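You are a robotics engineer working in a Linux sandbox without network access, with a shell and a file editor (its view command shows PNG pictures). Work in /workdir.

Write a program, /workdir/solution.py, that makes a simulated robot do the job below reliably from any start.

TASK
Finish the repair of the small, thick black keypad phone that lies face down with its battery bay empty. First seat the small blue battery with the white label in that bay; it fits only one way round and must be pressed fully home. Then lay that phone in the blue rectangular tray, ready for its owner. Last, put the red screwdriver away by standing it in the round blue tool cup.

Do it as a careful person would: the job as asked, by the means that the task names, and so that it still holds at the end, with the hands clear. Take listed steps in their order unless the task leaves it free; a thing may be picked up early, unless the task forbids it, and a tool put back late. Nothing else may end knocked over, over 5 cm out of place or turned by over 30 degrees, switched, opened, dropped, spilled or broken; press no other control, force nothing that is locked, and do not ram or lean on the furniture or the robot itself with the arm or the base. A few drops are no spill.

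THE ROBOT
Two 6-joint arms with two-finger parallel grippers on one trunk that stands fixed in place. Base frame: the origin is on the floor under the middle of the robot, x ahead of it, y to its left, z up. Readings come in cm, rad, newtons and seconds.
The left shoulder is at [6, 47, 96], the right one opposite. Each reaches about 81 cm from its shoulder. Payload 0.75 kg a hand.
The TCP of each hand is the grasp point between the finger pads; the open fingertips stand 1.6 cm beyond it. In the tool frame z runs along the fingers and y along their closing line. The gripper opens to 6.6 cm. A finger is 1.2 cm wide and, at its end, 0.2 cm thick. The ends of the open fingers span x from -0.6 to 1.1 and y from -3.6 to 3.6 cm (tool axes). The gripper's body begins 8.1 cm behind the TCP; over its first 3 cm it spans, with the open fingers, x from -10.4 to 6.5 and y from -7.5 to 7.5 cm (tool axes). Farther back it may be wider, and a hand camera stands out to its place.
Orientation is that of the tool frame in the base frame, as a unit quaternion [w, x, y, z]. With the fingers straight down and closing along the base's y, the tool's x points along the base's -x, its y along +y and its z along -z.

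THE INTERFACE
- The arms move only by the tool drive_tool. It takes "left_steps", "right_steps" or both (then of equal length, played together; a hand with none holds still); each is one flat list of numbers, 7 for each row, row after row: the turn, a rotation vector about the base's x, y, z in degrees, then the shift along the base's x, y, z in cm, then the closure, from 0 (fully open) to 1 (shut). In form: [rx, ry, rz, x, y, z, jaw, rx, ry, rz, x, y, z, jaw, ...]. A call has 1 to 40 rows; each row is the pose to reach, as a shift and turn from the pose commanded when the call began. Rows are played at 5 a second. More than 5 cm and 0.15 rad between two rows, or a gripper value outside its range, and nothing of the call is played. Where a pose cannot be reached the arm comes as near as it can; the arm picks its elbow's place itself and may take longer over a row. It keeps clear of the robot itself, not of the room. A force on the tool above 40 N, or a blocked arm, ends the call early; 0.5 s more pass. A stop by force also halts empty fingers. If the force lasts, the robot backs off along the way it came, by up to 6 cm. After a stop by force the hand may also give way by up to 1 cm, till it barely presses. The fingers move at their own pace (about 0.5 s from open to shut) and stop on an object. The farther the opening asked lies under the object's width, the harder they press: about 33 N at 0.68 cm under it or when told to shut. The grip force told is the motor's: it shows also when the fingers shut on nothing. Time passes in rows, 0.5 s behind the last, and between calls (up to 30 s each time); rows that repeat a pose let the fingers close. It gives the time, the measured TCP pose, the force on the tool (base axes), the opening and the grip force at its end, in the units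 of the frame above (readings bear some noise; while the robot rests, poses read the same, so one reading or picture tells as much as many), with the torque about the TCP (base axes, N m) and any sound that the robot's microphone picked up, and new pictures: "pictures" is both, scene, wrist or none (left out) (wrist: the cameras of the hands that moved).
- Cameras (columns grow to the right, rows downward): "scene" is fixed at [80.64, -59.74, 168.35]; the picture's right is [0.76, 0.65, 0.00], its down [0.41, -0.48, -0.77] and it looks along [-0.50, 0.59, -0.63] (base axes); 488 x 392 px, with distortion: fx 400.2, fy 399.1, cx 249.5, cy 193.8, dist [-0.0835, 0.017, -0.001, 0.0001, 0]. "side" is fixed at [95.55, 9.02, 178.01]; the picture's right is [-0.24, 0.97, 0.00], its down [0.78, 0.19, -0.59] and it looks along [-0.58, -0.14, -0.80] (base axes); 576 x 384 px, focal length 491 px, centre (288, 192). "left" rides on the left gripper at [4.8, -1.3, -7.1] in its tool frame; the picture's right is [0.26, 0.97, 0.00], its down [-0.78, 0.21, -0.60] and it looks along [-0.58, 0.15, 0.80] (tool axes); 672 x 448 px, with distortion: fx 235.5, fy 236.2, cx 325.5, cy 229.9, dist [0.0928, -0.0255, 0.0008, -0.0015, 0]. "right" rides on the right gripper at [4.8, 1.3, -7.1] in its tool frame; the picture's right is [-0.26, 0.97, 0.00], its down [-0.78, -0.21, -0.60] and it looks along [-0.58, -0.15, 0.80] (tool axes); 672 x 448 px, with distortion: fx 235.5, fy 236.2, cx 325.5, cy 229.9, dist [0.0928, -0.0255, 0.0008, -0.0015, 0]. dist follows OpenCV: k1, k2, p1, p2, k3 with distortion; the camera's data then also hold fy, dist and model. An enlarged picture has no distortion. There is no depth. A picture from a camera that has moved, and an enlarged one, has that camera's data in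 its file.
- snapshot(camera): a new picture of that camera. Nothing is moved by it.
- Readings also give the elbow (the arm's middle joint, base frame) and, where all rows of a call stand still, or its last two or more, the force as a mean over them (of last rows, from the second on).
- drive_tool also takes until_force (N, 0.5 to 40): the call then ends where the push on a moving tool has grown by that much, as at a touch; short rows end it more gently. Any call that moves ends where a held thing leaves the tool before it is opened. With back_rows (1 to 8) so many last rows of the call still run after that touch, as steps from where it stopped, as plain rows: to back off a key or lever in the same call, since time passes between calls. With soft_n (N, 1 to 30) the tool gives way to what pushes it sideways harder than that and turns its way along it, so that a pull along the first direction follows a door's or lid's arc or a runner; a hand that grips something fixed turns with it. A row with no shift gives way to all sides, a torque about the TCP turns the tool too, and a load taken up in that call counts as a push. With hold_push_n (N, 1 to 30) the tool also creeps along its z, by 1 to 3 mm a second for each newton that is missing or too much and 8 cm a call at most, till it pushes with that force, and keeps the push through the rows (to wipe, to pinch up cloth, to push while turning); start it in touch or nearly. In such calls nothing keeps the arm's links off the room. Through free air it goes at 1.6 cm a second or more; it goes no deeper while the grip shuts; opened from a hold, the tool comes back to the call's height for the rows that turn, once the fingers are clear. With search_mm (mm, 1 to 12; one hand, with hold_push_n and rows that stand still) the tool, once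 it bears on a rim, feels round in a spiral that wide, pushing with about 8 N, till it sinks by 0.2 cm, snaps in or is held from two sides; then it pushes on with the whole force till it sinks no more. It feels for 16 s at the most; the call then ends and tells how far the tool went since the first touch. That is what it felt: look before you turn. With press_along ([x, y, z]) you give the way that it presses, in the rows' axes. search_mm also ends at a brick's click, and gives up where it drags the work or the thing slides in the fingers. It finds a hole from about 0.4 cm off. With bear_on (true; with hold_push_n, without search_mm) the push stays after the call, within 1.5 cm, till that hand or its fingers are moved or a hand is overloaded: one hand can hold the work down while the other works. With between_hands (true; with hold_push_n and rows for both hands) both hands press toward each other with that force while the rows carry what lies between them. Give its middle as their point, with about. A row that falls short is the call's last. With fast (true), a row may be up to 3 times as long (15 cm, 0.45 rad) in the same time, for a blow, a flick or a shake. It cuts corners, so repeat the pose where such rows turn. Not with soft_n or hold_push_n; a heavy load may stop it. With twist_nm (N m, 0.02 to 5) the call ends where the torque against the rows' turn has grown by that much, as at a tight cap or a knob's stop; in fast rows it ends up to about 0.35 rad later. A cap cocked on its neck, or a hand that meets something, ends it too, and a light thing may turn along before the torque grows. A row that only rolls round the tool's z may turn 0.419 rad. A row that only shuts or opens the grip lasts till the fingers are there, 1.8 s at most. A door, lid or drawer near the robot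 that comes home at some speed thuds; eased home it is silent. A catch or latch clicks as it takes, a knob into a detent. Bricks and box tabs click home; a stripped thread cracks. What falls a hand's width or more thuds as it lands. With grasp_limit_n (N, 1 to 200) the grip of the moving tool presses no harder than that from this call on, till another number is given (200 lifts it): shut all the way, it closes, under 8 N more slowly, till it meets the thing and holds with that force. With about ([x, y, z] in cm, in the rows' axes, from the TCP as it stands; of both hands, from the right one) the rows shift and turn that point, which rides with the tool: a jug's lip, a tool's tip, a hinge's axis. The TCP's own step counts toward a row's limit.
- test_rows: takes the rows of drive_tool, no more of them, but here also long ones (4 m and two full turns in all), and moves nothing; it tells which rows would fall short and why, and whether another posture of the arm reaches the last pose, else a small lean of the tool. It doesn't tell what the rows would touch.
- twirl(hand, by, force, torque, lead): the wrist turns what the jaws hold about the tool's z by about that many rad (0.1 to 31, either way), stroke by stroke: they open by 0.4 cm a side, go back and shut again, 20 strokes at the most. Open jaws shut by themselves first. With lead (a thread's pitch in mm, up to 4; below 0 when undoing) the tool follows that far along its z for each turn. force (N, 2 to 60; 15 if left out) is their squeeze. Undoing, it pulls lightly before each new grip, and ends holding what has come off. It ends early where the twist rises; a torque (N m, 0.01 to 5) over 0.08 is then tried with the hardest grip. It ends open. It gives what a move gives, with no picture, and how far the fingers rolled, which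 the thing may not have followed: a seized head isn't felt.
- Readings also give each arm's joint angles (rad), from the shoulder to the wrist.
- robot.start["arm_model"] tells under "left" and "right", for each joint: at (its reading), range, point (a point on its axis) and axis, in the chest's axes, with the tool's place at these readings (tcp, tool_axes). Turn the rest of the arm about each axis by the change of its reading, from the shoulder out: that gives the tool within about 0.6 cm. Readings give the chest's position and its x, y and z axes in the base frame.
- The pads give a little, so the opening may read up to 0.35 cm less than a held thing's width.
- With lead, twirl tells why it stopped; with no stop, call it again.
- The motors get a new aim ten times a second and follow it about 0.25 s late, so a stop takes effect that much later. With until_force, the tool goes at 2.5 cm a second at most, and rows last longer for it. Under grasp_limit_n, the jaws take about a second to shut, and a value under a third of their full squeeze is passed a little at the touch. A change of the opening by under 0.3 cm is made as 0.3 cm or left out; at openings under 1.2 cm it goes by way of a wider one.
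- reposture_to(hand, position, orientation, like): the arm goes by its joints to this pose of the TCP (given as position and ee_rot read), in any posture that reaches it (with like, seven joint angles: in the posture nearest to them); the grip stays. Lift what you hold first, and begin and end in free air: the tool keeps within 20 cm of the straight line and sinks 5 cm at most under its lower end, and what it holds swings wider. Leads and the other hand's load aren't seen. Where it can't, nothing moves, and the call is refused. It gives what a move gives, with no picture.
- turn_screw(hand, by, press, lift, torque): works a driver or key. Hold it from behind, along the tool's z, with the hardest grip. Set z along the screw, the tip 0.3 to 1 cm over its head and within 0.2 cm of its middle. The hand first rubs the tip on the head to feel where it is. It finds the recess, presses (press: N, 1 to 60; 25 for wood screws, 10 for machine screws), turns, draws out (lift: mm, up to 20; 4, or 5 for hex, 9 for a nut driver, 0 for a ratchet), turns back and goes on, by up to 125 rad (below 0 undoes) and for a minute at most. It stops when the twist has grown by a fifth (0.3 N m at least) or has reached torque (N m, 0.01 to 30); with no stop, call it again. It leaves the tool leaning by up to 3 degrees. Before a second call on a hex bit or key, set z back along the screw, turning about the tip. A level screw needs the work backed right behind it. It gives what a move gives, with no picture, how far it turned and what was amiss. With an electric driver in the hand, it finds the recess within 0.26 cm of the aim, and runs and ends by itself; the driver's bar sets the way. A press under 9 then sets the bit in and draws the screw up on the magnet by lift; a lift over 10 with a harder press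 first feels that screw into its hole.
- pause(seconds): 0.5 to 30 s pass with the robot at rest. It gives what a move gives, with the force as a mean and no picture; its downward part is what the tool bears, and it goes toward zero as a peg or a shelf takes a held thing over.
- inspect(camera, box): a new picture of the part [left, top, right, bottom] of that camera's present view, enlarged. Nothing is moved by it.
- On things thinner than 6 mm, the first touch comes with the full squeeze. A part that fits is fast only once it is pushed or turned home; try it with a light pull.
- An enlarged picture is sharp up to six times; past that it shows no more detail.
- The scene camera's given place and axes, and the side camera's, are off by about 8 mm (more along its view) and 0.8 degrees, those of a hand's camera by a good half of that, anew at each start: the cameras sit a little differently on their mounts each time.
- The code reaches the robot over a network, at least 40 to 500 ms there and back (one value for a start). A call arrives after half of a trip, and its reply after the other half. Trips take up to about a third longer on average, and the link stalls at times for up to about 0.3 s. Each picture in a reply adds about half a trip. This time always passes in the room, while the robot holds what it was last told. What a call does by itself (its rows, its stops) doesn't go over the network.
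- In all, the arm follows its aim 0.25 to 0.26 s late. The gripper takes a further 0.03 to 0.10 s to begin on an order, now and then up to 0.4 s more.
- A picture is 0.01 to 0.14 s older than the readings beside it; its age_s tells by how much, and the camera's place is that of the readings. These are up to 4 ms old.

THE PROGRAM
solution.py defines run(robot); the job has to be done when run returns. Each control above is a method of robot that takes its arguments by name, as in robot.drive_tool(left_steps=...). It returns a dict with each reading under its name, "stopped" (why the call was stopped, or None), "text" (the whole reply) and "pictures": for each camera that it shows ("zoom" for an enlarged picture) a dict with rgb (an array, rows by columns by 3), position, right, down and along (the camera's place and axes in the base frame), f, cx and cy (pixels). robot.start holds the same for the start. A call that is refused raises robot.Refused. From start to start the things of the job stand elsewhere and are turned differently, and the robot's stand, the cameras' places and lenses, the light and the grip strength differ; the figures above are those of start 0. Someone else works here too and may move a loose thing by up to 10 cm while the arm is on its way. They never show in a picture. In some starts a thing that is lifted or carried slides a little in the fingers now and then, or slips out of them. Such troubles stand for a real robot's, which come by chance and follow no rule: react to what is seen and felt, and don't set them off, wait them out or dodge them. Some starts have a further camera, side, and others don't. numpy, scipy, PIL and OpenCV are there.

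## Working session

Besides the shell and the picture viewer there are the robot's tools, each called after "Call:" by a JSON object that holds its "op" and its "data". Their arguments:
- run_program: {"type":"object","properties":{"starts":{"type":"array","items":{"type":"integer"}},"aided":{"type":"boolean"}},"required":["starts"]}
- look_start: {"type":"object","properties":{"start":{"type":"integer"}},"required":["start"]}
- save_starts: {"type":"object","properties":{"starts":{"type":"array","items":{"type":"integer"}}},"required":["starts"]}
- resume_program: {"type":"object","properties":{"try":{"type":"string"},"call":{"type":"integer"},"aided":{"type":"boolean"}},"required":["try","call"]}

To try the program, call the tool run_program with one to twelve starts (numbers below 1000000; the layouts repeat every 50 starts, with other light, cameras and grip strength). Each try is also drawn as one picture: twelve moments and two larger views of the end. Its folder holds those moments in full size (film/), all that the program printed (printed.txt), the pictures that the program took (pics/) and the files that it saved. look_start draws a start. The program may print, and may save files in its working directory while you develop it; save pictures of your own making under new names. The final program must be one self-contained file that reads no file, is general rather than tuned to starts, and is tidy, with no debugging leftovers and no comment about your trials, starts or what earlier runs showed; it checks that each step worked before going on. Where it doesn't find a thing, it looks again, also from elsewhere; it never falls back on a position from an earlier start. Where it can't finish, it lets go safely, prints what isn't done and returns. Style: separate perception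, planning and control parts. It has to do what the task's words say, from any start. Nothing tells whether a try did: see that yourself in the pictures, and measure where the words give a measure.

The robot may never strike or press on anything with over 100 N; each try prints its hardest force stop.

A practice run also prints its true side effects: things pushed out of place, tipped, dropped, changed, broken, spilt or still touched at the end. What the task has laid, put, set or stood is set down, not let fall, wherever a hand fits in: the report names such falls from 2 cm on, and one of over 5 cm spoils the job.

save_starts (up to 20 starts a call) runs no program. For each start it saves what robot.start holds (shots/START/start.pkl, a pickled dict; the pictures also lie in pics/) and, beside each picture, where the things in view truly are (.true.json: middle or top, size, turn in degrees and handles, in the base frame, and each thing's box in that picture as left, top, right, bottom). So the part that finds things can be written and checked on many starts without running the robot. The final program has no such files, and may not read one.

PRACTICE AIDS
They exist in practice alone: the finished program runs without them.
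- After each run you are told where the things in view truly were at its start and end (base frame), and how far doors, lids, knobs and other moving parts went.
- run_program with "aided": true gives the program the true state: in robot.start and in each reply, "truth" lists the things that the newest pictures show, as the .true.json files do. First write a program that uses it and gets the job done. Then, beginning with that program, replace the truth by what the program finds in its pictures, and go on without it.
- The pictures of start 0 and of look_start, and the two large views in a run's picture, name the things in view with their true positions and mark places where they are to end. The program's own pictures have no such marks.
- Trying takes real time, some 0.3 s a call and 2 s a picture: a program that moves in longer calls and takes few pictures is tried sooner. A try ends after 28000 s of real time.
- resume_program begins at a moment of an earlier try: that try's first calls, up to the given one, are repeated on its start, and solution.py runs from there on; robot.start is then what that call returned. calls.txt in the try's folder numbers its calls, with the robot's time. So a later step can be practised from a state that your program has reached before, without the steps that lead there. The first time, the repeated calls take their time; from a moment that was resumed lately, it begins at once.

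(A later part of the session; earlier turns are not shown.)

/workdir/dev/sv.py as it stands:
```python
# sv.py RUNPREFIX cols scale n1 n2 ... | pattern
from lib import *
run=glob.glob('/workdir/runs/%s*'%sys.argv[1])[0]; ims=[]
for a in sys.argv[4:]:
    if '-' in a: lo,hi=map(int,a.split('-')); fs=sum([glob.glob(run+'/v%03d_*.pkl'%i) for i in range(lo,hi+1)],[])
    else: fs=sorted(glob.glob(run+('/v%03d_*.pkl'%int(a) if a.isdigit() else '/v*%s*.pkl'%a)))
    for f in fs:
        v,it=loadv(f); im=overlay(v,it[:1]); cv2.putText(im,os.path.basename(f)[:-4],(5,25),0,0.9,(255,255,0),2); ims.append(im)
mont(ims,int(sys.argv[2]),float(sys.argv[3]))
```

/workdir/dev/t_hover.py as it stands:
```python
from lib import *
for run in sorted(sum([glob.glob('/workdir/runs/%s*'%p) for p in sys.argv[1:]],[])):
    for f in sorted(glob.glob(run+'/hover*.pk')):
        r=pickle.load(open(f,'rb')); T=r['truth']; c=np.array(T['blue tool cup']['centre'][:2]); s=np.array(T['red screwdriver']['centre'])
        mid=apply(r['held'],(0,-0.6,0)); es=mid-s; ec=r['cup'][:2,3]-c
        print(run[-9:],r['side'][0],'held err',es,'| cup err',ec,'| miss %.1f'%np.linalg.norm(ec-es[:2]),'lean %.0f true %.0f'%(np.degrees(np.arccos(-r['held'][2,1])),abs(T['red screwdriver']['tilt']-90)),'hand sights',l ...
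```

Call:
{"op": "run_program", "data": {"starts": [1009,249,227,331,347,340,321,324,333,337,338,345], "aided": true}}

```text
start 1009: the program ran to its end; ended at 208 s after 96 calls; force stops 0; side effects: none; picture: runs/040_start1009/film.png
truly, at the start (base frame, cm): keypad phone middle [41.2, -3.2, 90.7], turned -15.0 degrees; blue parts tray middle [39.4, 24.7, 91.7], turned -164.0 degrees; red screwdriver middle [49.3, 9.8, 90.5], turned 3.0 degrees; blue tool cup middle [58.0, 14.6, 94.3], turned 45.0 degrees; swivel cap middle [49.6, 4.0, 90.6], turned to -0.0 degrees (shut 0.0, open 360.0); silver middle frame middle [59.6, 31.2, 90.3], turned -2.0 degrees; blue battery middle [49.0, -18.0, 90.3], turned -90.0 degrees
truly, at the end (base frame, cm): keypad phone middle [39.6, 3.1, 90.7], turned -25.0 degrees; blue parts tray middle [39.4, 24.7, 91.7], turned -164.0 degrees; red screwdriver middle [59.1, 12.6, 95.8], turned 29.0 degrees; blue tool cup middle [58.0, 14.6, 94.3], turned 45.0 degrees; blue battery middle [49.0, -18.0, 90.3], turned -90.0 degrees; silver middle frame middle [59.6, 31.2, 90.3], turned -2.0 degrees
truly, parts that move: swivel cap turns from 0 (shut) to 360 (open) degrees: -0 at the start, -0.1 to -0 on the way, -0.1 at the end; swivel cap turns from 0 (shut) to 360 (open) degrees: -0 at the start, -0 to -0 on the way, -0 at the end; swivel cap turns from 0 (shut) to 360 (open) degrees: 0 at the start, 0 to 0 on the way, 0 at the end; tweezers leg turns from 0 (shut) to 3 (open) degrees: 3 at the start, 3 to 3 on the way, 3 at the end; power button slides from 0 (shut) to 1 (open) mm: -0 at the start, -0 to -0 on the way, -0 at the end; left board screw turns from 0 (shut) to 1080 (open) degrees: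 0 at the start, 0 to 0 on the way, 0 at the end; swivel cap turns from 0 (shut) to 360 (open) degrees: -3.4 at the start, -3.4 to -3.4 on the way, -3.4 at the end; swivel cap turns from 0 (shut) to 360 (open) degrees: -5.6 at the start, -5.6 to -5.6 on the way, -5.6 at the end
Done

start 249: the program ran to its end; ended at 141 s after 70 calls; force stops 0; side effects: none; picture: runs/040_start249/film.png
truly, at the start (base frame, cm): keypad phone middle [41.6, -11.5, 90.7], turned 110.0 degrees; blue parts tray middle [41.5, 22.0, 91.7], turned 123.0 degrees; red screwdriver middle [36.9, -1.8, 90.5], turned -87.0 degrees; blue tool cup middle [53.8, 1.3, 94.3], turned -7.0 degrees; swivel cap middle [31.1, -2.1, 90.6], turned to -0.0 degrees (shut 0.0, open 360.0); blue battery middle [44.0, -28.0, 90.3], turned -90.0 degrees; phone battery middle [59.2, -17.1, 90.7], turned -36.0 degrees; opened phone middle [59.9, -16.1, 90.8], turned -36.0 degrees; red work mat top [61.3, -27.3, 90.3], turned -90.0 degrees; silver middle frame middle [54.6, 21.2, 90.3], turned -2.0 degrees; plum 6.5 inch screen guard middle [60.0, -36.4, 90.0], turned -77.0 degrees
truly, at the end (base frame, cm): keypad phone middle [31.8, -12.1, 90.7], turned 105.0 degrees; blue parts tray middle [41.5, 22.0, 91.7], turned 123.0 degrees; red screwdriver middle [54.5, 3.3, 95.8], turned 156.0 degrees; blue tool cup middle [53.8, 1.3, 94.3], turned -7.0 degrees; blue battery middle [44.0, -28.0, 90.3], turned -90.0 degrees; silver middle frame middle [54.6, 21.2, 90.3], turned -2.0 degrees; plum 6.5 inch screen guard middle [60.0, -36.4, 90.0], turned -77.0 degrees; old screen middle [61.1, -46.5, 90.1], turned -91.0 degrees; white glue tube middle [62.0, -46.1, 91.4], turned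 -78.0 degrees
truly, parts that move: swivel cap turns from 0 (shut) to 360 (open) degrees: -0 at the start, -0 to -0 on the way, -0 at the end; power button slides from 0 (shut) to 1 (open) mm: -0 at the start, -0 to -0 on the way, -0 at the end; swivel cap turns from 0 (shut) to 360 (open) degrees: -0 at the start, -0 to 2.6 on the way, 2.6 at the end; swivel cap turns from 0 (shut) to 360 (open) degrees: 0 at the start, 0 to 0 on the way, 0 at the end; tweezers leg turns from 0 (shut) to 3 (open) degrees: 3 at the start, 3 to 3 on the way, 3 at the end; left board screw turns from 0 (shut) to 1080 (open) degrees: 0 at the start, 0 to 0 on the way, 0 at the end; swivel cap turns from 0 (shut) to 360 (open) degrees: 2.6 at the start, 2.6 to 2.6 on the way, 2.6 at the end; swivel cap turns from 0 (shut) to 360 (open) degrees: 2.6 at the start, 2.6 to 2.6 on the way, 2.6 at the end
Done

start 227: the program ran to its end; ended at 110 s after 69 calls; force stops 0; side effects: none; picture: runs/040_start227/film.png
truly, at the start (base frame, cm): keypad phone middle [40.1, 5.9, 90.7], turned 89.0 degrees; blue parts tray middle [36.8, 24.1, 91.7], turned -17.0 degrees; red screwdriver middle [41.1, 12.1, 90.5], turned 96.0 degrees; blue tool cup middle [57.7, 17.5, 94.3], turned 4.0 degrees; swivel cap middle [46.9, 12.7, 90.6], turned to -0.0 degrees (shut 0.0, open 360.0); silver middle frame middle [59.6, 36.2, 90.3], turned -2.0 degrees
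truly, at the end (base frame, cm): keypad phone middle [40.1, 5.9, 90.7], turned 89.0 degrees; blue parts tray middle [36.8, 24.1, 91.7], turned -17.0 degrees; red screwdriver middle [57.2, 17.3, 94.9], turned -10.0 degrees; blue tool cup middle [57.7, 17.5, 94.3], turned 4.0 degrees; silver middle frame middle [59.6, 36.2, 90.3], turned -2.0 degrees; blue battery middle [49.0, -13.0, 90.3], turned -90.0 degrees
truly, parts that move: swivel cap turns from 0 (shut) to 360 (open) degrees: -0 at the start, -0 to -0 on the way, -0 at the end; swivel cap turns from 0 (shut) to 360 (open) degrees: -0 at the start, -0 to 1.9 on the way, 1.9 at the end; tweezers leg turns from 0 (shut) to 3 (open) degrees: 3 at the start, 3 to 3 on the way, 3 at the end; swivel cap turns from 0 (shut) to 360 (open) degrees: 0 at the start, 0 to 0 on the way, 0 at the end; left board screw turns from 0 (shut) to 1080 (open) degrees: 0 at the start, 0 to 0 on the way, 0 at the end; swivel cap turns from 0 (shut) to 360 (open) degrees: 1.9 at the start, 1.9 to 1.9 on the way, 1.9 at the end; swivel cap turns from 0 (shut) to 360 (open) degrees: 1.9 at the start, 1.9 to 1.9 on the way, 1.9 at the end; power button slides from 0 (shut) to 1 (open) mm: -0 at the start, -0 to -0 on the way, -0 at the end
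Done

start 331: the program ran to its end; ended at 145 s after 68 calls; force stops 0; side effects: none; picture: runs/040_start331/film.png
truly, at the start (base frame, cm): keypad phone middle [35.6, -0.1, 90.7], turned 66.0 degrees; blue parts tray middle [42.1, 15.4, 91.7], turned 178.0 degrees; red screwdriver middle [54.2, 7.2, 90.5], turned -83.0 degrees; blue tool cup middle [66.1, 7.5, 94.3], turned -90.0 degrees; swivel cap middle [48.4, 6.4, 90.6], turned to -0.0 degrees (shut 0.0, open 360.0); blue battery middle [49.0, -18.0, 90.3], turned -90.0 degrees
truly, at the end (base frame, cm): keypad phone middle [35.6, -0.1, 90.7], turned 66.0 degrees; blue parts tray middle [41.8, 15.5, 91.7], turned 178.0 degrees; red screwdriver middle [63.8, 8.1, 95.9], turned 78.0 degrees; blue tool cup middle [66.1, 7.5, 94.3], turned -90.0 degrees; blue battery middle [49.0, -18.0, 90.3], turned -90.0 degrees; silver middle frame middle [59.6, 31.2, 90.3], turned -2.0 degrees
truly, parts that move: swivel cap turns from 0 (shut) to 360 (open) degrees: -0 at the start, -0 to -0 on the way, -0 at the end; swivel cap turns from 0 (shut) to 360 (open) degrees: -0 at the start, -0 to -0 on the way, -0 at the end; tweezers leg turns from 0 (shut) to 3 (open) degrees: 3 at the start, 3 to 3 on the way, 3 at the end; swivel cap turns from 0 (shut) to 360 (open) degrees: 0 at the start, 0 to 0 on the way, 0 at the end; power button slides from 0 (shut) to 1 (open) mm: -0 at the start, -0 to -0 on the way, -0 at the end; SIM tray slides from 0 (shut) to 22 (open) mm: 0 at the start, 0 to 0 on the way, 0 at the end; left board screw turns from 0 (shut) to 1080 (open) degrees: 0 at the start, 0 to 0 on the way, 0 at the end; swivel cap turns from 0 (shut) to 360 (open) degrees: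 1.1 at the start, 1.1 to 1.1 on the way, 1.1 at the end
Done

start 347: the program ran to its end; ended at 122 s after 74 calls; force stops 0; side effects: none; picture: runs/040_start347/film.png
truly, at the start (base frame, cm): keypad phone middle [46.9, 4.4, 90.7], turned 140.0 degrees; blue parts tray middle [38.9, 23.3, 91.7], turned -88.0 degrees; red screwdriver middle [36.4, 11.4, 90.5], turned 152.0 degrees; blue tool cup middle [59.0, 19.2, 94.3], turned 162.0 degrees; swivel cap middle [39.1, 16.5, 90.6], turned to -0.0 degrees (shut 0.0, open 360.0); silver middle frame middle [59.6, 36.2, 90.3], turned -2.0 degrees
truly, at the end (base frame, cm): keypad phone middle [45.8, -3.8, 90.7], turned 140.0 degrees; blue parts tray middle [38.9, 23.3, 91.7], turned -88.0 degrees; red screwdriver middle [61.1, 20.2, 95.9], turned 117.0 degrees; blue tool cup middle [59.0, 19.2, 94.3], turned 162.0 degrees; silver middle frame middle [59.6, 36.2, 90.3], turned -2.0 degrees; blue battery middle [49.0, -13.0, 90.3], turned -90.0 degrees; swivel cap middle [62.5, 20.6, 101.5], turned to 1.6 degrees (shut 0.0, open 360.0)
truly, parts that move: swivel cap turns from 0 (shut) to 360 (open) degrees: -0 at the start, -0 to 1.6 on the way, 1.6 at the end; swivel cap turns from 0 (shut) to 360 (open) degrees: -0 at the start, -0 to -0 on the way, -0 at the end; swivel cap turns from 0 (shut) to 360 (open) degrees: 0 at the start, 0 to 0 on the way, 0 at the end; tweezers leg turns from 0 (shut) to 3 (open) degrees: 3 at the start, 3 to 3 on the way, 3 at the end; power button slides from 0 (shut) to 1 (open) mm: -0 at the start, -0 to -0 on the way, -0 at the end; left board screw turns from 0 (shut) to 1080 (open) degrees: 0 at the start, 0 to 0 on the way, 0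 at the end; swivel cap turns from 0 (shut) to 360 (open) degrees: 1.6 at the start, 1.6 to 1.6 on the way, 1.6 at the end; swivel cap turns from 0 (shut) to 360 (open) degrees: 1.6 at the start, 1.6 to 1.6 on the way, 1.6 at the end
Done

start 340: the program ran to its end; ended at 221 s after 120 calls; force stops 0; side effects: none; picture: runs/040_start340/film.png
truly, at the start (base frame, cm): keypad phone middle [47.9, 0.8, 90.7], turned 61.0 degrees; blue parts tray middle [40.4, 22.4, 91.7], turned -38.0 degrees; red screwdriver middle [54.3, 16.3, 90.5], turned -18.0 degrees; blue tool cup middle [67.4, 7.9, 94.3], turned 5.0 degrees; swivel cap middle [52.5, 10.8, 90.6], turned to -0.0 degrees (shut 0.0, open 360.0); blue battery middle [49.0, -18.0, 90.3], turned -90.0 degrees
truly, at the end (base frame, cm): keypad phone middle [47.9, 0.7, 90.7], turned 61.0 degrees; blue parts tray middle [40.4, 22.4, 91.7], turned -38.0 degrees; red screwdriver middle [65.2, 8.5, 95.8], turned 127.0 degrees; blue tool cup middle [67.4, 7.9, 94.3], turned 5.0 degrees; blue battery middle [49.0, -18.0, 90.3], turned -90.0 degrees; silver middle frame middle [59.6, 31.2, 90.3], turned -2.0 degrees
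truly, parts that move: swivel cap turns from 0 (shut) to 360 (open) degrees: -0 at the start, -0 to -0 on the way, -0 at the end; swivel cap turns from 0 (shut) to 360 (open) degrees: -0 at the start, -0 to -0 on the way, -0 at the end; swivel cap turns from 0 (shut) to 360 (open) degrees: 0 at the start, 0 to 0 on the way, 0 at the end; tweezers leg turns from 0 (shut) to 3 (open) degrees: 3 at the start, 3 to 3 on the way, 3 at the end; power button slides from 0 (shut) to 1 (open) mm: -0 at the start, -0 to -0 on the way, -0 at the end; right board screw turns from 0 (shut) to 1080 (open) degrees: 0 at the start, 0 to 0 on the way, 0 at the end; swivel cap turns from 0 (shut) to 360 (open) degrees: -3.8 at the start, -3.8 to -3.8 on the way, -3.8 at the end; swivel cap turns from 0 (shut) to 360 (open) degrees: -3.9 at the start, -3.9 to -3.9 on the way, -3.9 at the end
Done

start 321: the program ran to its end; ended at 132 s after 64 calls; force stops 0; side effects: none; picture: runs/040_start321/film.png
truly, at the start (base frame, cm): keypad phone middle [36.2, -11.6, 90.7], turned -145.0 degrees; blue parts tray middle [38.3, 18.7, 91.7], turned -80.0 degrees; red screwdriver middle [43.1, 6.3, 90.5], turned 128.0 degrees; blue tool cup middle [66.1, 7.5, 94.3], turned -90.0 degrees; swivel cap middle [47.6, 9.8, 90.6], turned to -0.0 degrees (shut 0.0, open 360.0); blue battery middle [49.0, -18.0, 90.3], turned -90.0 degrees
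truly, at the end (base frame, cm): keypad phone middle [36.2, -11.6, 90.7], turned -145.0 degrees; blue parts tray middle [38.3, 18.7, 91.7], turned -80.0 degrees; red screwdriver middle [63.8, 7.3, 95.8], turned 99.0 degrees; blue tool cup middle [66.1, 7.5, 94.3], turned -90.0 degrees; blue battery middle [49.0, -18.0, 90.3], turned -90.0 degrees; silver middle frame middle [59.6, 31.2, 90.3], turned -2.0 degrees
truly, parts that move: swivel cap turns from 0 (shut) to 360 (open) degrees: -0 at the start, -0 to -0 on the way, -0 at the end; swivel cap turns from 0 (shut) to 360 (open) degrees: -0 at the start, -0 to -0 on the way, -0 at the end; tweezers leg turns from 0 (shut) to 3 (open) degrees: 3 at the start, 3 to 3 on the way, 3 at the end; swivel cap turns from 0 (shut) to 360 (open) degrees: 0 at the start, 0 to 0 on the way, 0 at the end; power button slides from 0 (shut) to 1 (open) mm: -0 at the start, -0 to -0 on the way, -0 at the end; left board screw turns from 0 (shut) to 1080 (open) degrees: 0 at the start, 0 to 0 on the way, 0 at the end; swivel cap turns from 0 (shut) to 360 (open) degrees: 1.1 at the start, 1.1 to 1.1 on the way, 1.1 at the end; swivel cap turns from 0 (shut) to 360 (open) degrees: 1.6 at the start, 1.6 to 1.6 on the way, 1.6 at the end
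Done

start 324: the program ran to its end; ended at 104 s after 63 calls; force stops 0; side effects: none; picture: runs/040_start324/film.png
truly, at the start (base frame, cm): keypad phone middle [41.6, -7.1, 90.7], turned -172.0 degrees; blue parts tray middle [39.5, 29.0, 91.7], turned -82.0 degrees; red screwdriver middle [31.8, 2.9, 90.5], turned 49.0 degrees; blue tool cup middle [52.6, 10.0, 94.3], turned -178.0 degrees; swivel cap middle [36.2, -0.8, 90.6], turned to -0.0 degrees (shut 0.0, open 360.0); blue battery middle [44.0, -18.0, 90.3], turned -90.0 degrees; old screen middle [61.1, -36.5, 90.1], turned -91.0 degrees; white glue tube middle [62.0, -36.1, 91.4], turned -78.0 degrees; torch box lid middle [67.6, -46.6, 95.3], turned to -0.0 degrees (shut 0.0, open 105.0); silver middle frame middle [54.6, 31.2, 90.3], turned -2.0 degrees; head torch middle [67.5, -46.8, 92.3], turned -84.0 degrees; plum 6.5 inch screen guard middle [60.0, -26.4, 90.0], turned -77.0 degrees; clear torch box middle [67.6, -46.7, 92.3], turned -84.0 degrees
truly, at the end (base frame, cm): keypad phone middle [41.6, -7.1, 90.7], turned -172.0 degrees; blue parts tray middle [39.5, 29.0, 91.7], turned -82.0 degrees; red screwdriver middle [50.5, 9.1, 95.8], turned 105.0 degrees; blue tool cup middle [52.6, 10.0, 94.3], turned -178.0 degrees; blue battery middle [44.0, -18.0, 90.3], turned -90.0 degrees; silver middle frame middle [54.6, 31.2, 90.3], turned -2.0 degrees; swivel cap middle [49.0, 8.7, 101.4], turned to 0.4 degrees (shut 0.0, open 360.0); old screen middle [61.1, -36.5, 90.1], turned -91.0 degrees; white glue tube middle [62.0, -36.1, 91.4], turned -78.0 degrees; plum 6.5 inch screen guard middle [60.0, -26.4, 90.0], turned -77.0 degrees
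truly, parts that move: swivel cap turns from 0 (shut) to 360 (open) degrees: -0 at the start, -0 to 0.4 on the way, 0.4 at the end; torch box lid turns from 0 (shut) to 105 (open) degrees: -0 at the start, -0 to -0 on the way, -0 at the end; swivel cap turns from 0 (shut) to 360 (open) degrees: -0 at the start, -0 to -0 on the way, -0 at the end; swivel cap turns from 0 (shut) to 360 (open) degrees: 0 at the start, 0 to 0 on the way, 0 at the end; tweezers leg turns from 0 (shut) to 3 (open) degrees: 3 at the start, 3 to 3 on the way, 3 at the end; power button slides from 0 (shut) to 1 (open) mm: -0 at the start, -0 to -0 on the way, -0 at the end; swivel cap turns from 0 (shut) to 360 (open) degrees: 0.5 at the start, 0.5 to 0.5 on the way, 0.5 at the end; swivel cap turns from 0 (shut) to 360 (open) degrees: 0.5 at the start, 0.5 to 0.5 on the way, 0.5 at the end
Done

start 333: the program ran to its end; ended at 202 s after 102 calls; force stops 0; side effects: none; picture: runs/040_start333/film.png
truly, at the start (base frame, cm): keypad phone middle [34.9, -9.6, 90.7], turned -74.0 degrees; blue parts tray middle [32.4, 18.9, 91.7], turned -109.0 degrees; red screwdriver middle [38.8, -0.5, 90.5], turned 73.0 degrees; blue tool cup middle [54.1, 12.7, 94.3], turned -2.0 degrees; swivel cap middle [44.3, -2.2, 90.6], turned to -0.0 degrees (shut 0.0, open 360.0); blue battery middle [44.0, -23.0, 90.3], turned -90.0 degrees; silver middle frame middle [54.6, 26.2, 90.3], turned -2.0 degrees; phone battery middle [59.2, -12.1, 90.7], turned -36.0 degrees; opened phone middle [59.9, -11.1, 90.8], turned -36.0 degrees; red work mat top [61.3, -22.3, 90.3], turned -90.0 degrees
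truly, at the end (base frame, cm): keypad phone middle [34.9, -9.6, 90.7], turned -74.0 degrees; blue parts tray middle [32.4, 18.9, 91.7], turned -109.0 degrees; red screwdriver middle [56.1, 13.8, 95.8], turned 164.0 degrees; blue tool cup middle [54.1, 12.7, 94.3], turned -2.0 degrees; blue battery middle [44.0, -23.0, 90.3], turned -90.0 degrees; silver middle frame middle [54.6, 26.2, 90.3], turned -2.0 degrees; old screen middle [61.1, -41.5, 90.1], turned -91.0 degrees; plum 6.5 inch screen guard middle [60.0, -31.4, 90.0], turned -77.0 degrees; swivel cap middle [57.4, 14.7, 101.4], turned to -2.2 degrees (shut 0.0, open 360.0); white glue tube middle [62.0, -41.1, 91.4], turned -78.0 degrees
truly, parts that move: swivel cap turns from 0 (shut) to 360 (open) degrees: -0 at the start, -2.2 to -0 on the way, -2.2 at the end; power button slides from 0 (shut) to 1 (open) mm: -0 at the start, -0 to -0 on the way, -0 at the end; swivel cap turns from 0 (shut) to 360 (open) degrees: -0 at the start, -0 to -0 on the way, -0 at the end; swivel cap turns from 0 (shut) to 360 (open) degrees: 0 at the start, 0 to 0 on the way, 0 at the end; tweezers leg turns from 0 (shut) to 3 (open) degrees: 3 at the start, 3 to 3 on the way, 3 at the end; swivel cap turns from 0 (shut) to 360 (open) degrees: -0.6 at the start, -0.6 to -0.6 on the way, -0.6 at the end; swivel cap turns from 0 (shut) to 360 (open) degrees: -1 at the start, -1 to -1 on the way, -1 at the end; swivel cap turns from 0 (shut) to 360 (open) degrees: -1 at the start, -1 to -1 on the way, -1 at the end
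Done

start 337: the program ran to its end; ended at 185 s after 85 calls; force stops 0; side effects: none; picture: runs/040_start337/film.png
truly, at the start (base frame, cm): keypad phone middle [36.0, -6.9, 90.7], turned -140.0 degrees; blue parts tray middle [43.4, 25.8, 91.7], turned 103.0 degrees; red screwdriver middle [55.7, 9.6, 90.5], turned 16.0 degrees; blue tool cup middle [66.1, 7.5, 94.3], turned -90.0 degrees; blue battery middle [49.0, -18.0, 90.3], turned -90.0 degrees; swivel cap middle [57.3, 4.1, 90.6], turned to -0.0 degrees (shut 0.0, open 360.0)
truly, at the end (base frame, cm): keypad phone middle [36.0, -6.9, 90.7], turned -140.0 degrees; blue parts tray middle [43.4, 25.8, 91.7], turned 103.0 degrees; red screwdriver middle [65.2, 9.3, 95.7], turned 27.0 degrees; blue tool cup middle [66.1, 7.5, 94.3], turned -90.0 degrees; blue battery middle [49.0, -18.0, 90.3], turned -90.0 degrees; silver middle frame middle [59.6, 31.2, 90.3], turned -2.0 degrees
truly, parts that move: swivel cap turns from 0 (shut) to 360 (open) degrees: -0 at the start, -0 to -0 on the way, -0 at the end; swivel cap turns from 0 (shut) to 360 (open) degrees: -0 at the start, -0 to -0 on the way, -0 at the end; swivel cap turns from 0 (shut) to 360 (open) degrees: 0 at the start, 0 to 0 on the way, 0 at the end; tweezers leg turns from 0 (shut) to 3 (open) degrees: 3 at the start, 3 to 3 on the way, 3 at the end; left board screw turns from 0 (shut) to 1080 (open) degrees: 0 at the start, 0 to 0 on the way, 0 at the end; power button slides from 0 (shut) to 1 (open) mm: -0 at the start, -0 to -0 on the way, -0 at the end; right board screw turns from 0 (shut) to 1080 (open) degrees: 0 at the start, 0 to 0 on the way, 0 at the end; swivel cap turns from 0 (shut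) to 360 (open) degrees: 1.3 at the start, 1.3 to 1.3 on the way, 1.3 at the end
Done

start 338: the program ran to its end; ended at 578 s after 274 calls; force stops 0; side effects: none; picture: runs/040_start338/film.png
truly, at the start (base frame, cm): keypad phone middle [35.4, 0.5, 90.7], turned 165.0 degrees; blue parts tray middle [34.3, 22.9, 91.7], turned -137.0 degrees; red screwdriver middle [44.9, 7.6, 90.5], turned -4.0 degrees; blue tool cup middle [61.1, 12.5, 94.3], turned -90.0 degrees; blue battery middle [44.0, -13.0, 90.3], turned -90.0 degrees; swivel cap middle [44.6, 1.8, 90.6], turned to -0.0 degrees (shut 0.0, open 360.0); silver middle frame middle [54.6, 36.2, 90.3], turned -2.0 degrees; phone battery middle [59.2, -2.1, 90.7], turned -36.0 degrees; opened phone middle [59.9, -1.1, 90.8], turned -36.0 degrees; red work mat top [61.3, -12.3, 90.3], turned -90.0 degrees; plum 6.5 inch screen guard middle [60.0, -21.4, 90.0], turned -77.0 degrees
truly, at the end (base frame, cm): keypad phone middle [35.4, 0.5, 90.7], turned 165.0 degrees; blue parts tray middle [34.3, 22.9, 91.7], turned -137.0 degrees; red screwdriver middle [63.3, 12.8, 95.9], turned 98.0 degrees; blue tool cup middle [61.1, 12.5, 94.3], turned -90.0 degrees; blue battery middle [44.0, -13.0, 90.3], turned -90.0 degrees; white glue tube middle [62.0, -31.1, 91.4], turned -78.0 degrees; old screen middle [61.1, -31.5, 90.1], turned -91.0 degrees; plum 6.5 inch screen guard middle [60.0, -21.4, 90.0], turned -77.0 degrees; torch box lid middle [67.6, -41.6, 95.3], turned to -0.0 degrees (shut 0.0, open 105.0); head torch middle [67.5, -41.8, 92.3], turned -84.0 degrees; teal 6.5 inch screen guard middle [69.0, -32.2, 90.7], turned -94.0 degrees; clear torch box middle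 [67.6, -41.7, 92.3], turned -84.0 degrees; red work mat top [61.3, -12.3, 90.3], turned -90.0 degrees; silver middle frame middle [54.6, 36.2, 90.3], turned -2.0 degrees; phone battery middle [59.2, -2.1, 90.7], turned -36.0 degrees; pliers handle middle [77.0, -28.7, 90.5], turned to -0.0 degrees (shut 0.0, open 44.0)
truly, parts that move: swivel cap turns from 0 (shut) to 360 (open) degrees: -0 at the start, -1.1 to -0 on the way, -1.1 at the end; swivel cap turns from 0 (shut) to 360 (open) degrees: -0 at the start, -0 to -0 on the way, -0 at the end; swivel cap turns from 0 (shut) to 360 (open) degrees: 0 at the start, 0 to 0 on the way, 0 at the end; tweezers leg turns from 0 (shut) to 3 (open) degrees: 3 at the start, 3 to 3 on the way, 3 at the end; power button slides from 0 (shut) to 1 (open) mm: -0 at the start, -0 to -0 on the way, -0 at the end; left board screw turns from 0 (shut) to 1080 (open) degrees: 0 at the start, 0 to 0 on the way, 0 at the end; right board screw turns from 0 (shut) to 1080 (open) degrees: 0 at the start, 0 to 0 on the way, 0 at the end; swivel cap turns from 0 (shut) to 360 (open) degrees: -2.1 at the start, -2.1 to -2.1 on the way, -2.1 at the end
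FAILED

start 345: the program ran to its end; ended at 122 s after 60 calls; force stops 0; side effects: none; picture: runs/040_start345/film.png
truly, at the start (base frame, cm): keypad phone middle [29.6, -9.5, 90.7], turned -105.0 degrees; blue parts tray middle [28.4, 14.7, 91.7], turned 175.0 degrees; red screwdriver middle [45.8, 6.1, 90.5], turned 2.0 degrees; blue tool cup middle [53.3, 8.5, 94.3], turned -160.0 degrees; blue battery middle [44.0, -23.0, 90.3], turned -90.0 degrees; swivel cap middle [46.0, 0.3, 90.6], turned to -0.0 degrees (shut 0.0, open 360.0); silver middle frame middle [54.6, 26.2, 90.3], turned -2.0 degrees; phone battery middle [59.2, -12.1, 90.7], turned -36.0 degrees; opened phone middle [59.9, -11.1, 90.8], turned -36.0 degrees; red work mat top [61.3, -22.3, 90.3], turned -90.0 degrees
truly, at the end (base frame, cm): keypad phone middle [29.6, -9.5, 90.7], turned -105.0 degrees; blue parts tray middle [28.4, 14.7, 91.7], turned 175.0 degrees; red screwdriver middle [50.9, 7.7, 95.9], turned 122.0 degrees; blue tool cup middle [53.3, 8.5, 94.3], turned -160.0 degrees; blue battery middle [44.0, -23.0, 90.3], turned -90.0 degrees; power button middle [31.8, -12.8, 90.7], slid to -0.0 (shut 0.0, open 0.1); silver middle frame middle [54.6, 26.2, 90.3], turned -2.0 degrees; old screen middle [61.1, -41.5, 90.1], turned -91.0 degrees; plum 6.5 inch screen guard middle [60.0, -31.4, 90.0], turned -77.0 degrees; white glue tube middle [62.0, -41.1, 91.4], turned -78.0 degrees; swivel cap middle [49.9, 6.9, 101.6], turned to 0.1 degrees (shut 0.0, open 360.0)
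truly, parts that move: swivel cap turns from 0 (shut) to 360 (open) degrees: -0 at the start, -0 to 0.1 on the way, 0.1 at the end; power button slides from 0 (shut) to 1 (open) mm: -0 at the start, -0 to -0 on the way, -0 at the end; swivel cap turns from 0 (shut) to 360 (open) degrees: -0 at the start, -0 to -0 on the way, -0 at the end; swivel cap turns from 0 (shut) to 360 (open) degrees: 0 at the start, 0 to 0 on the way, 0 at the end; tweezers leg turns from 0 (shut) to 3 (open) degrees: 3 at the start, 3 to 3 on the way, 3 at the end; left board screw turns from 0 (shut) to 1080 (open) degrees: 0 at the start, 0 to 0 on the way, 0 at the end; swivel cap turns from 0 (shut) to 360 (open) degrees: -0.1 at the start, -0.1 to -0.1 on the way, -0.1 at the end; swivel cap turns from 0 (shut) to 360 (open) degrees: -0 at the start, -0 to -0 on the way, -0 at the end
Done
```

```bash
cd /workdir/dev && python t_hover.py 040; cd ..; for r in runs/040_*; do echo "== $r $(grep -c 'NO SIDE' $r/log.txt)"; awk '/PLAN screwdriver/{f=1} f&&/hang|>>>|STOPPED|Cup_FAIL|FORCE|LET GO|red /{print}' $r/log.txt | cut -c1-110; done | grep -v "LET GO\|>>> Done"
```

```text
start1009 l held err [0.58 0.83 0.3 ] | cup err [0.6  0.86] | miss 0.0 lean 8 true 8 hand sights 2
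_start227 l held err [ 0.16 -0.13  0.76] | cup err [-0.55  0.53] | miss 1.0 lean 8 true 11 hand sights 2
_start249 r held err [-0.74  1.09 -0.02] | cup err [-1.11  1.31] | miss 0.4 lean 8 true 8 hand sights 2
_start321 l held err [0.66 0.37 0.25] | cup err [0.82 0.21] | miss 0.2 lean 8 true 9 hand sights 0
_start324 r held err [-0.63  1.2   0.8 ] | cup err [-0.68  1.7 ] | miss 0.5 lean 8 true 8 hand sights 0
_start331 l held err [-0.33 -0.94  0.42] | cup err [-0.29 -0.83] | miss 0.1 lean 8 true 8 hand sights 0
_start333 l held err [0.09 0.79 0.66] | cup err [-0.18  1.03] | miss 0.4 lean 8 true 5 hand sights 0
_start337 l held err [-0.33 -0.21  0.23] | cup err [ 0.04 -0.49] | miss 0.5 lean 8 true 12 hand sights 2
_start338 l held err [0.8  1.75 0.58] | cup err [0.85 1.8 ] | miss 0.1 lean 8 true 9 hand sights 2
_start340 l held err [0.74 1.41 0.22] | cup err [0.84 1.22] | miss 0.2 lean 8 true 5 hand sights 0
_start345 r held err [ 1.76 -2.13  0.19] | cup err [ 1.8  -2.27] | miss 0.1 lean 8 true 8 hand sights 2
_start347 l held err [0.27 1.22 0.36] | cup err [0.21 1.49] | miss 0.3 lean 8 true 6 hand sights 2
== runs/040_start1009 1
 71  148.9 v024_hang sup 0.79 delta [-1.22 -0.13 -1.04  0.41  0.   -0.53]
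 81  175.1 v030_hang sup 0.76 delta [ 0.03 -0.1  -0.81 -2.27 -0.02 -0.3 ]
 96  206.8 v034_red red 3.3000000000000003
== runs/040_start227 0
 39   57.6 v017_hang sup 0.57 delta [-0.46  0.04  0.35 -9.89  0.48  4.26]
 40   57.6 v019_hang_FAIL
 49   78.2 v025_hang sup 0.51 delta [-1.11 -0.22 -0.61 -6.58  0.67  4.85]
 50   78.2 v027_hang_FAIL
 69  109.5 v033_red red 3.65
== runs/040_start249 1
 44   78.8 v018_hang sup 0.67 delta [-2.82  0.15  0.83 -3.99 -0.07  2.35]
 54  105.6 v024_hang sup 0.59 delta [ 0.47 -0.17 -1.06 -4.53  0.1  -1.07]
 70  140.0 v028_red red 3.5300000000000002
== runs/040_start321 0
 44   92.2 v016_hang sup 0.86 delta [-0.08 -0.11  0.39 -3.49 -0.    1.59]
 45   92.2 v018_hang sup 0.87 delta [ 0.67 -0.05  0.32  0.78 -0.03  0.34]
 64  131.2 v024_red red 3.67
== runs/040_start324 0
 42   65.0 v020_hang sup 0.65 delta [-2.58 -0.09  0.78  1.92  0.03  2.29]
 43   65.0 v022_hang sup 0.83 delta [-1.7   0.12 -0.34  0.51  0.01  1.77]
 63  102.9 v028_red red 2.83
== runs/040_start331 0
 20   53.4 v010_Cup_FAIL doubt 3.1006300243327463
 30   64.0 v015_Cup_FAIL doubt 1.168884638275991
 46   98.0 v020_hang sup 0.82 delta [ 0.93  0.02  0.15  1.68  0.03 -0.1 ]
 47   98.0 v022_hang sup 0.61 delta [ 0.76  0.01  0.12 -0.6   0.02 -0.83]
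 68  143.2 v028_red red 5.48
== runs/040_start333 0
 65  141.7 v022_hang sup 0.64 delta [ 1.68 -0.04  0.34 -3.06  0.15 -2.32]
 66  141.7 v024_hang sup 0.78 delta [-0.08 -0.26  1.38 -1.47  0.04 -2.55]
 71  151.0 v028_hang sup 0.69 delta [-0.08 -0.27 -1.04 -2.87  0.06  0.53]
 72  151.0 v030_hang sup 0.43 delta [-0.6   0.06  0.42  9.55 -0.49  4.43]
 77  158.4 v034_hang sup 0.64 delta [ 0.34 -0.03 -0.41 -3.6   0.18 -4.45]
 78  158.4 v036_hang sup 0.56 delta [ 0.1  -0.01 -0.09 -1.14 -0.01 -0.43]
 83  165.4 v040_hang sup 0.71 delta [-0.17 -0.15 -0.42 -3.53 -0.34  0.18]
 84  165.4 v042_hang_FAIL
102  200.6 v048_red red 3.65
== runs/040_start337 1
 63  135.9 v018_Cup_FAIL doubt 2.0
 65  135.9 v020_Cup_FAIL doubt 2.0
 73  157.6 v024_Cup_FAIL doubt 2.0
 85  184.0 v027_red red 3.3200000000000003
== runs/040_start338 1
 58  135.7 v019_hang sup 0.42 delta [-1.76  0.03  0.75 -2.45 -0.93 -5.84]
 67  154.3 v025_hang sup 0.57 delta [-0.46 -0.11 -0.5  -4.24 -0.01 -2.03]
 82  192.5 >>> setback: the screwdriver is not in the cup
120  258.9 FORCE left [-12.8, 11.5, -11.7]
146  314.7 >>> setback: cannot find the screwdriver
201  434.6 FORCE right [-13.3, -13.0, -13.3]
210  443.3 >>> setback: cannot find the screwdriver
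268  564.9 FORCE right [-13.1, -13.0, -12.3]
274  573.3 >>> setback: cannot find the screwdriver
274  573.3 >>> FAILED
== runs/040_start340 0
 38   77.7 STOPPED stopped in row 8 (left hand): the held thing left the tool; the commanded pose is now the m
 38   77.7 >>> setback: the screwdriver slipped out of the fingers
 99  180.7 v032_hang sup 0.52 delta [-1.57 -0.06  0.7  -0.61 -0.    4.08]
100  180.7 v034_hang sup 0.89 delta [-0.99  0.05  0.72  1.53  0.   -0.42]
120  220.6 v040_red red 4.03
== runs/040_start345 1
 17   42.1 v008_Cup_FAIL doubt 2.6649446248078688
 24   48.2 v011_Cup_FAIL doubt 0.9350835131547908
 35   67.5 v016_hang sup 0.85 delta [ 3.89 -0.18  0.95  0.76 -0.01  2.35]
 44   84.9 v022_hang sup 0.79 delta [-1.21 -0.02  0.39  0.52 -0.    0.04]
 60  120.9 v026_red red 2.13
== runs/040_start347 0
 47   73.8 v021_Cup_FAIL doubt 2.0
 48   73.8 v023_hang sup 0.58 delta [-0.64  0.05  0.58  0.51  0.    0.74]
 57   92.0 v028_Cup_FAIL doubt 2.0
 58   92.0 v030_hang_FAIL
 74  121.0 v035_red red 5.87
```

```bash
cd /workdir/dev && sed -n '/LET GO/,$p' ../runs/040_start338/log.txt | grep -n "" | sed -n '1,200p' | awk '/LET GO/{c++} c>=2' | head -30 | cut -c1-160; ls ../runs/040_start338/pics | sed -n '30,60p' | tr '\n' ' '; python sv.py 040_start338 4 0.9 19 25 26 27 28 29 30 31; cp m.png m1.png; python sv.py 040_start333 4 0.9 22 24 28 30 34 36 40 42; cp m.png m2.png
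```

```text
53: 76  171.9 LET GO
54: 77  173.8     slide [ 0.07 -0.11 -0.91] 0.8
55: 78  175.4     slide [0.06 0.03 0.  ] 0.4
56: 79  181.8     slide [ 0.12 -0.18  0.53] 0.6
57: 81  192.5   travel left [ 25.    40.88 113.  ] err [0.23 0.18 1.35] 1.9 q [-0.17 -0.28  1.6  -0.13  1.85 -0.35]
58: 82  192.5 >>> setback: the screwdriver is not in the cup
59: 88  194.4 v028_Screwd_FAIL doubt 2.0
60: 89  194.4 v029_Screwd_FAIL doubt 2.0
61: 90  194.4 v030_Screwd_FAIL doubt 2.0
62: 91  194.4 v031_Screwd_FAIL doubt 2.0
63: 92  194.4 v032_Screwd_FAIL doubt 2.0
64: 93  194.4 v033_Screwd_FAIL doubt 2.0
65: 97  194.4 v034_Screwd_FAIL doubt 2.0
66:100  194.4 v035_Screwd_FAIL doubt 2.0
67:101  194.4 v036_Screwd_FAIL doubt 2.0
68:102  194.4 v037_Screwd_FAIL doubt 2.0
69:103  194.4 v038_Screwd_FAIL doubt 2.0
70:108  233.7   travel left [ 32.    28.19 110.  ] err [ 0.16 -0.02 -0.4 ] 1.0 q [-0.63 -0.04  1.56  0.02  1.45 -0.75]
71:111  243.2   travel left [ 32.    9.4 110. ] err [-0.16  0.16  0.07] 0.4 q [-1.    0.42  1.    0.08  1.55 -1.12]
72:113  243.2 v039_Screwd_FAIL doubt 2.0
73:114  243.2 v040_Screwd_FAIL doubt 2.0
74:115  243.2 v041_Screwd_FAIL doubt 2.0
75:116  243.2 v042_Screwd_FAIL doubt 2.0
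76:117  243.2 v043_Screwd_FAIL doubt 2.0
77:118  243.2 v044_Screwd_FAIL doubt 2.0
78:120  258.9 FORCE left [-12.8, 11.5, -11.7]
79:120  258.9   travel left [ 42.   14.1 110. ] err [-0.1  -0.08  0.12] 0.5 q [-0.75  0.55  0.81  0.03  1.61 -0.88]
80:122  258.9 v045_Screwd_FAIL doubt 2.0
81:123  258.9 v046_Screwd_FAIL doubt 2.0
82:124  258.9 v047_Screwd_FAIL doubt 2.0
027_zoom.png 028_zoom.json 028_zoom.png 029_zoom.json 029_zoom.png 033_zoom.json 033_zoom.png 040_zoom.json 040_zoom.png 043_zoom.json 043_zoom.png 052_zoom.json 052_zoom.png 053_zoom.json 053_zoom.png 054_zoom.json 054_zoom.png 056_zoom.json 056_zoom.png 057_zoom.json 057_zoom.png 060_zoom.json 060_zoom.png 068_zoom.json 068_zoom.png 071_zoom.json 071_zoom.png 072_zoom.json 072_zoom.png 073_zoom.json 073_zoom.png 
```

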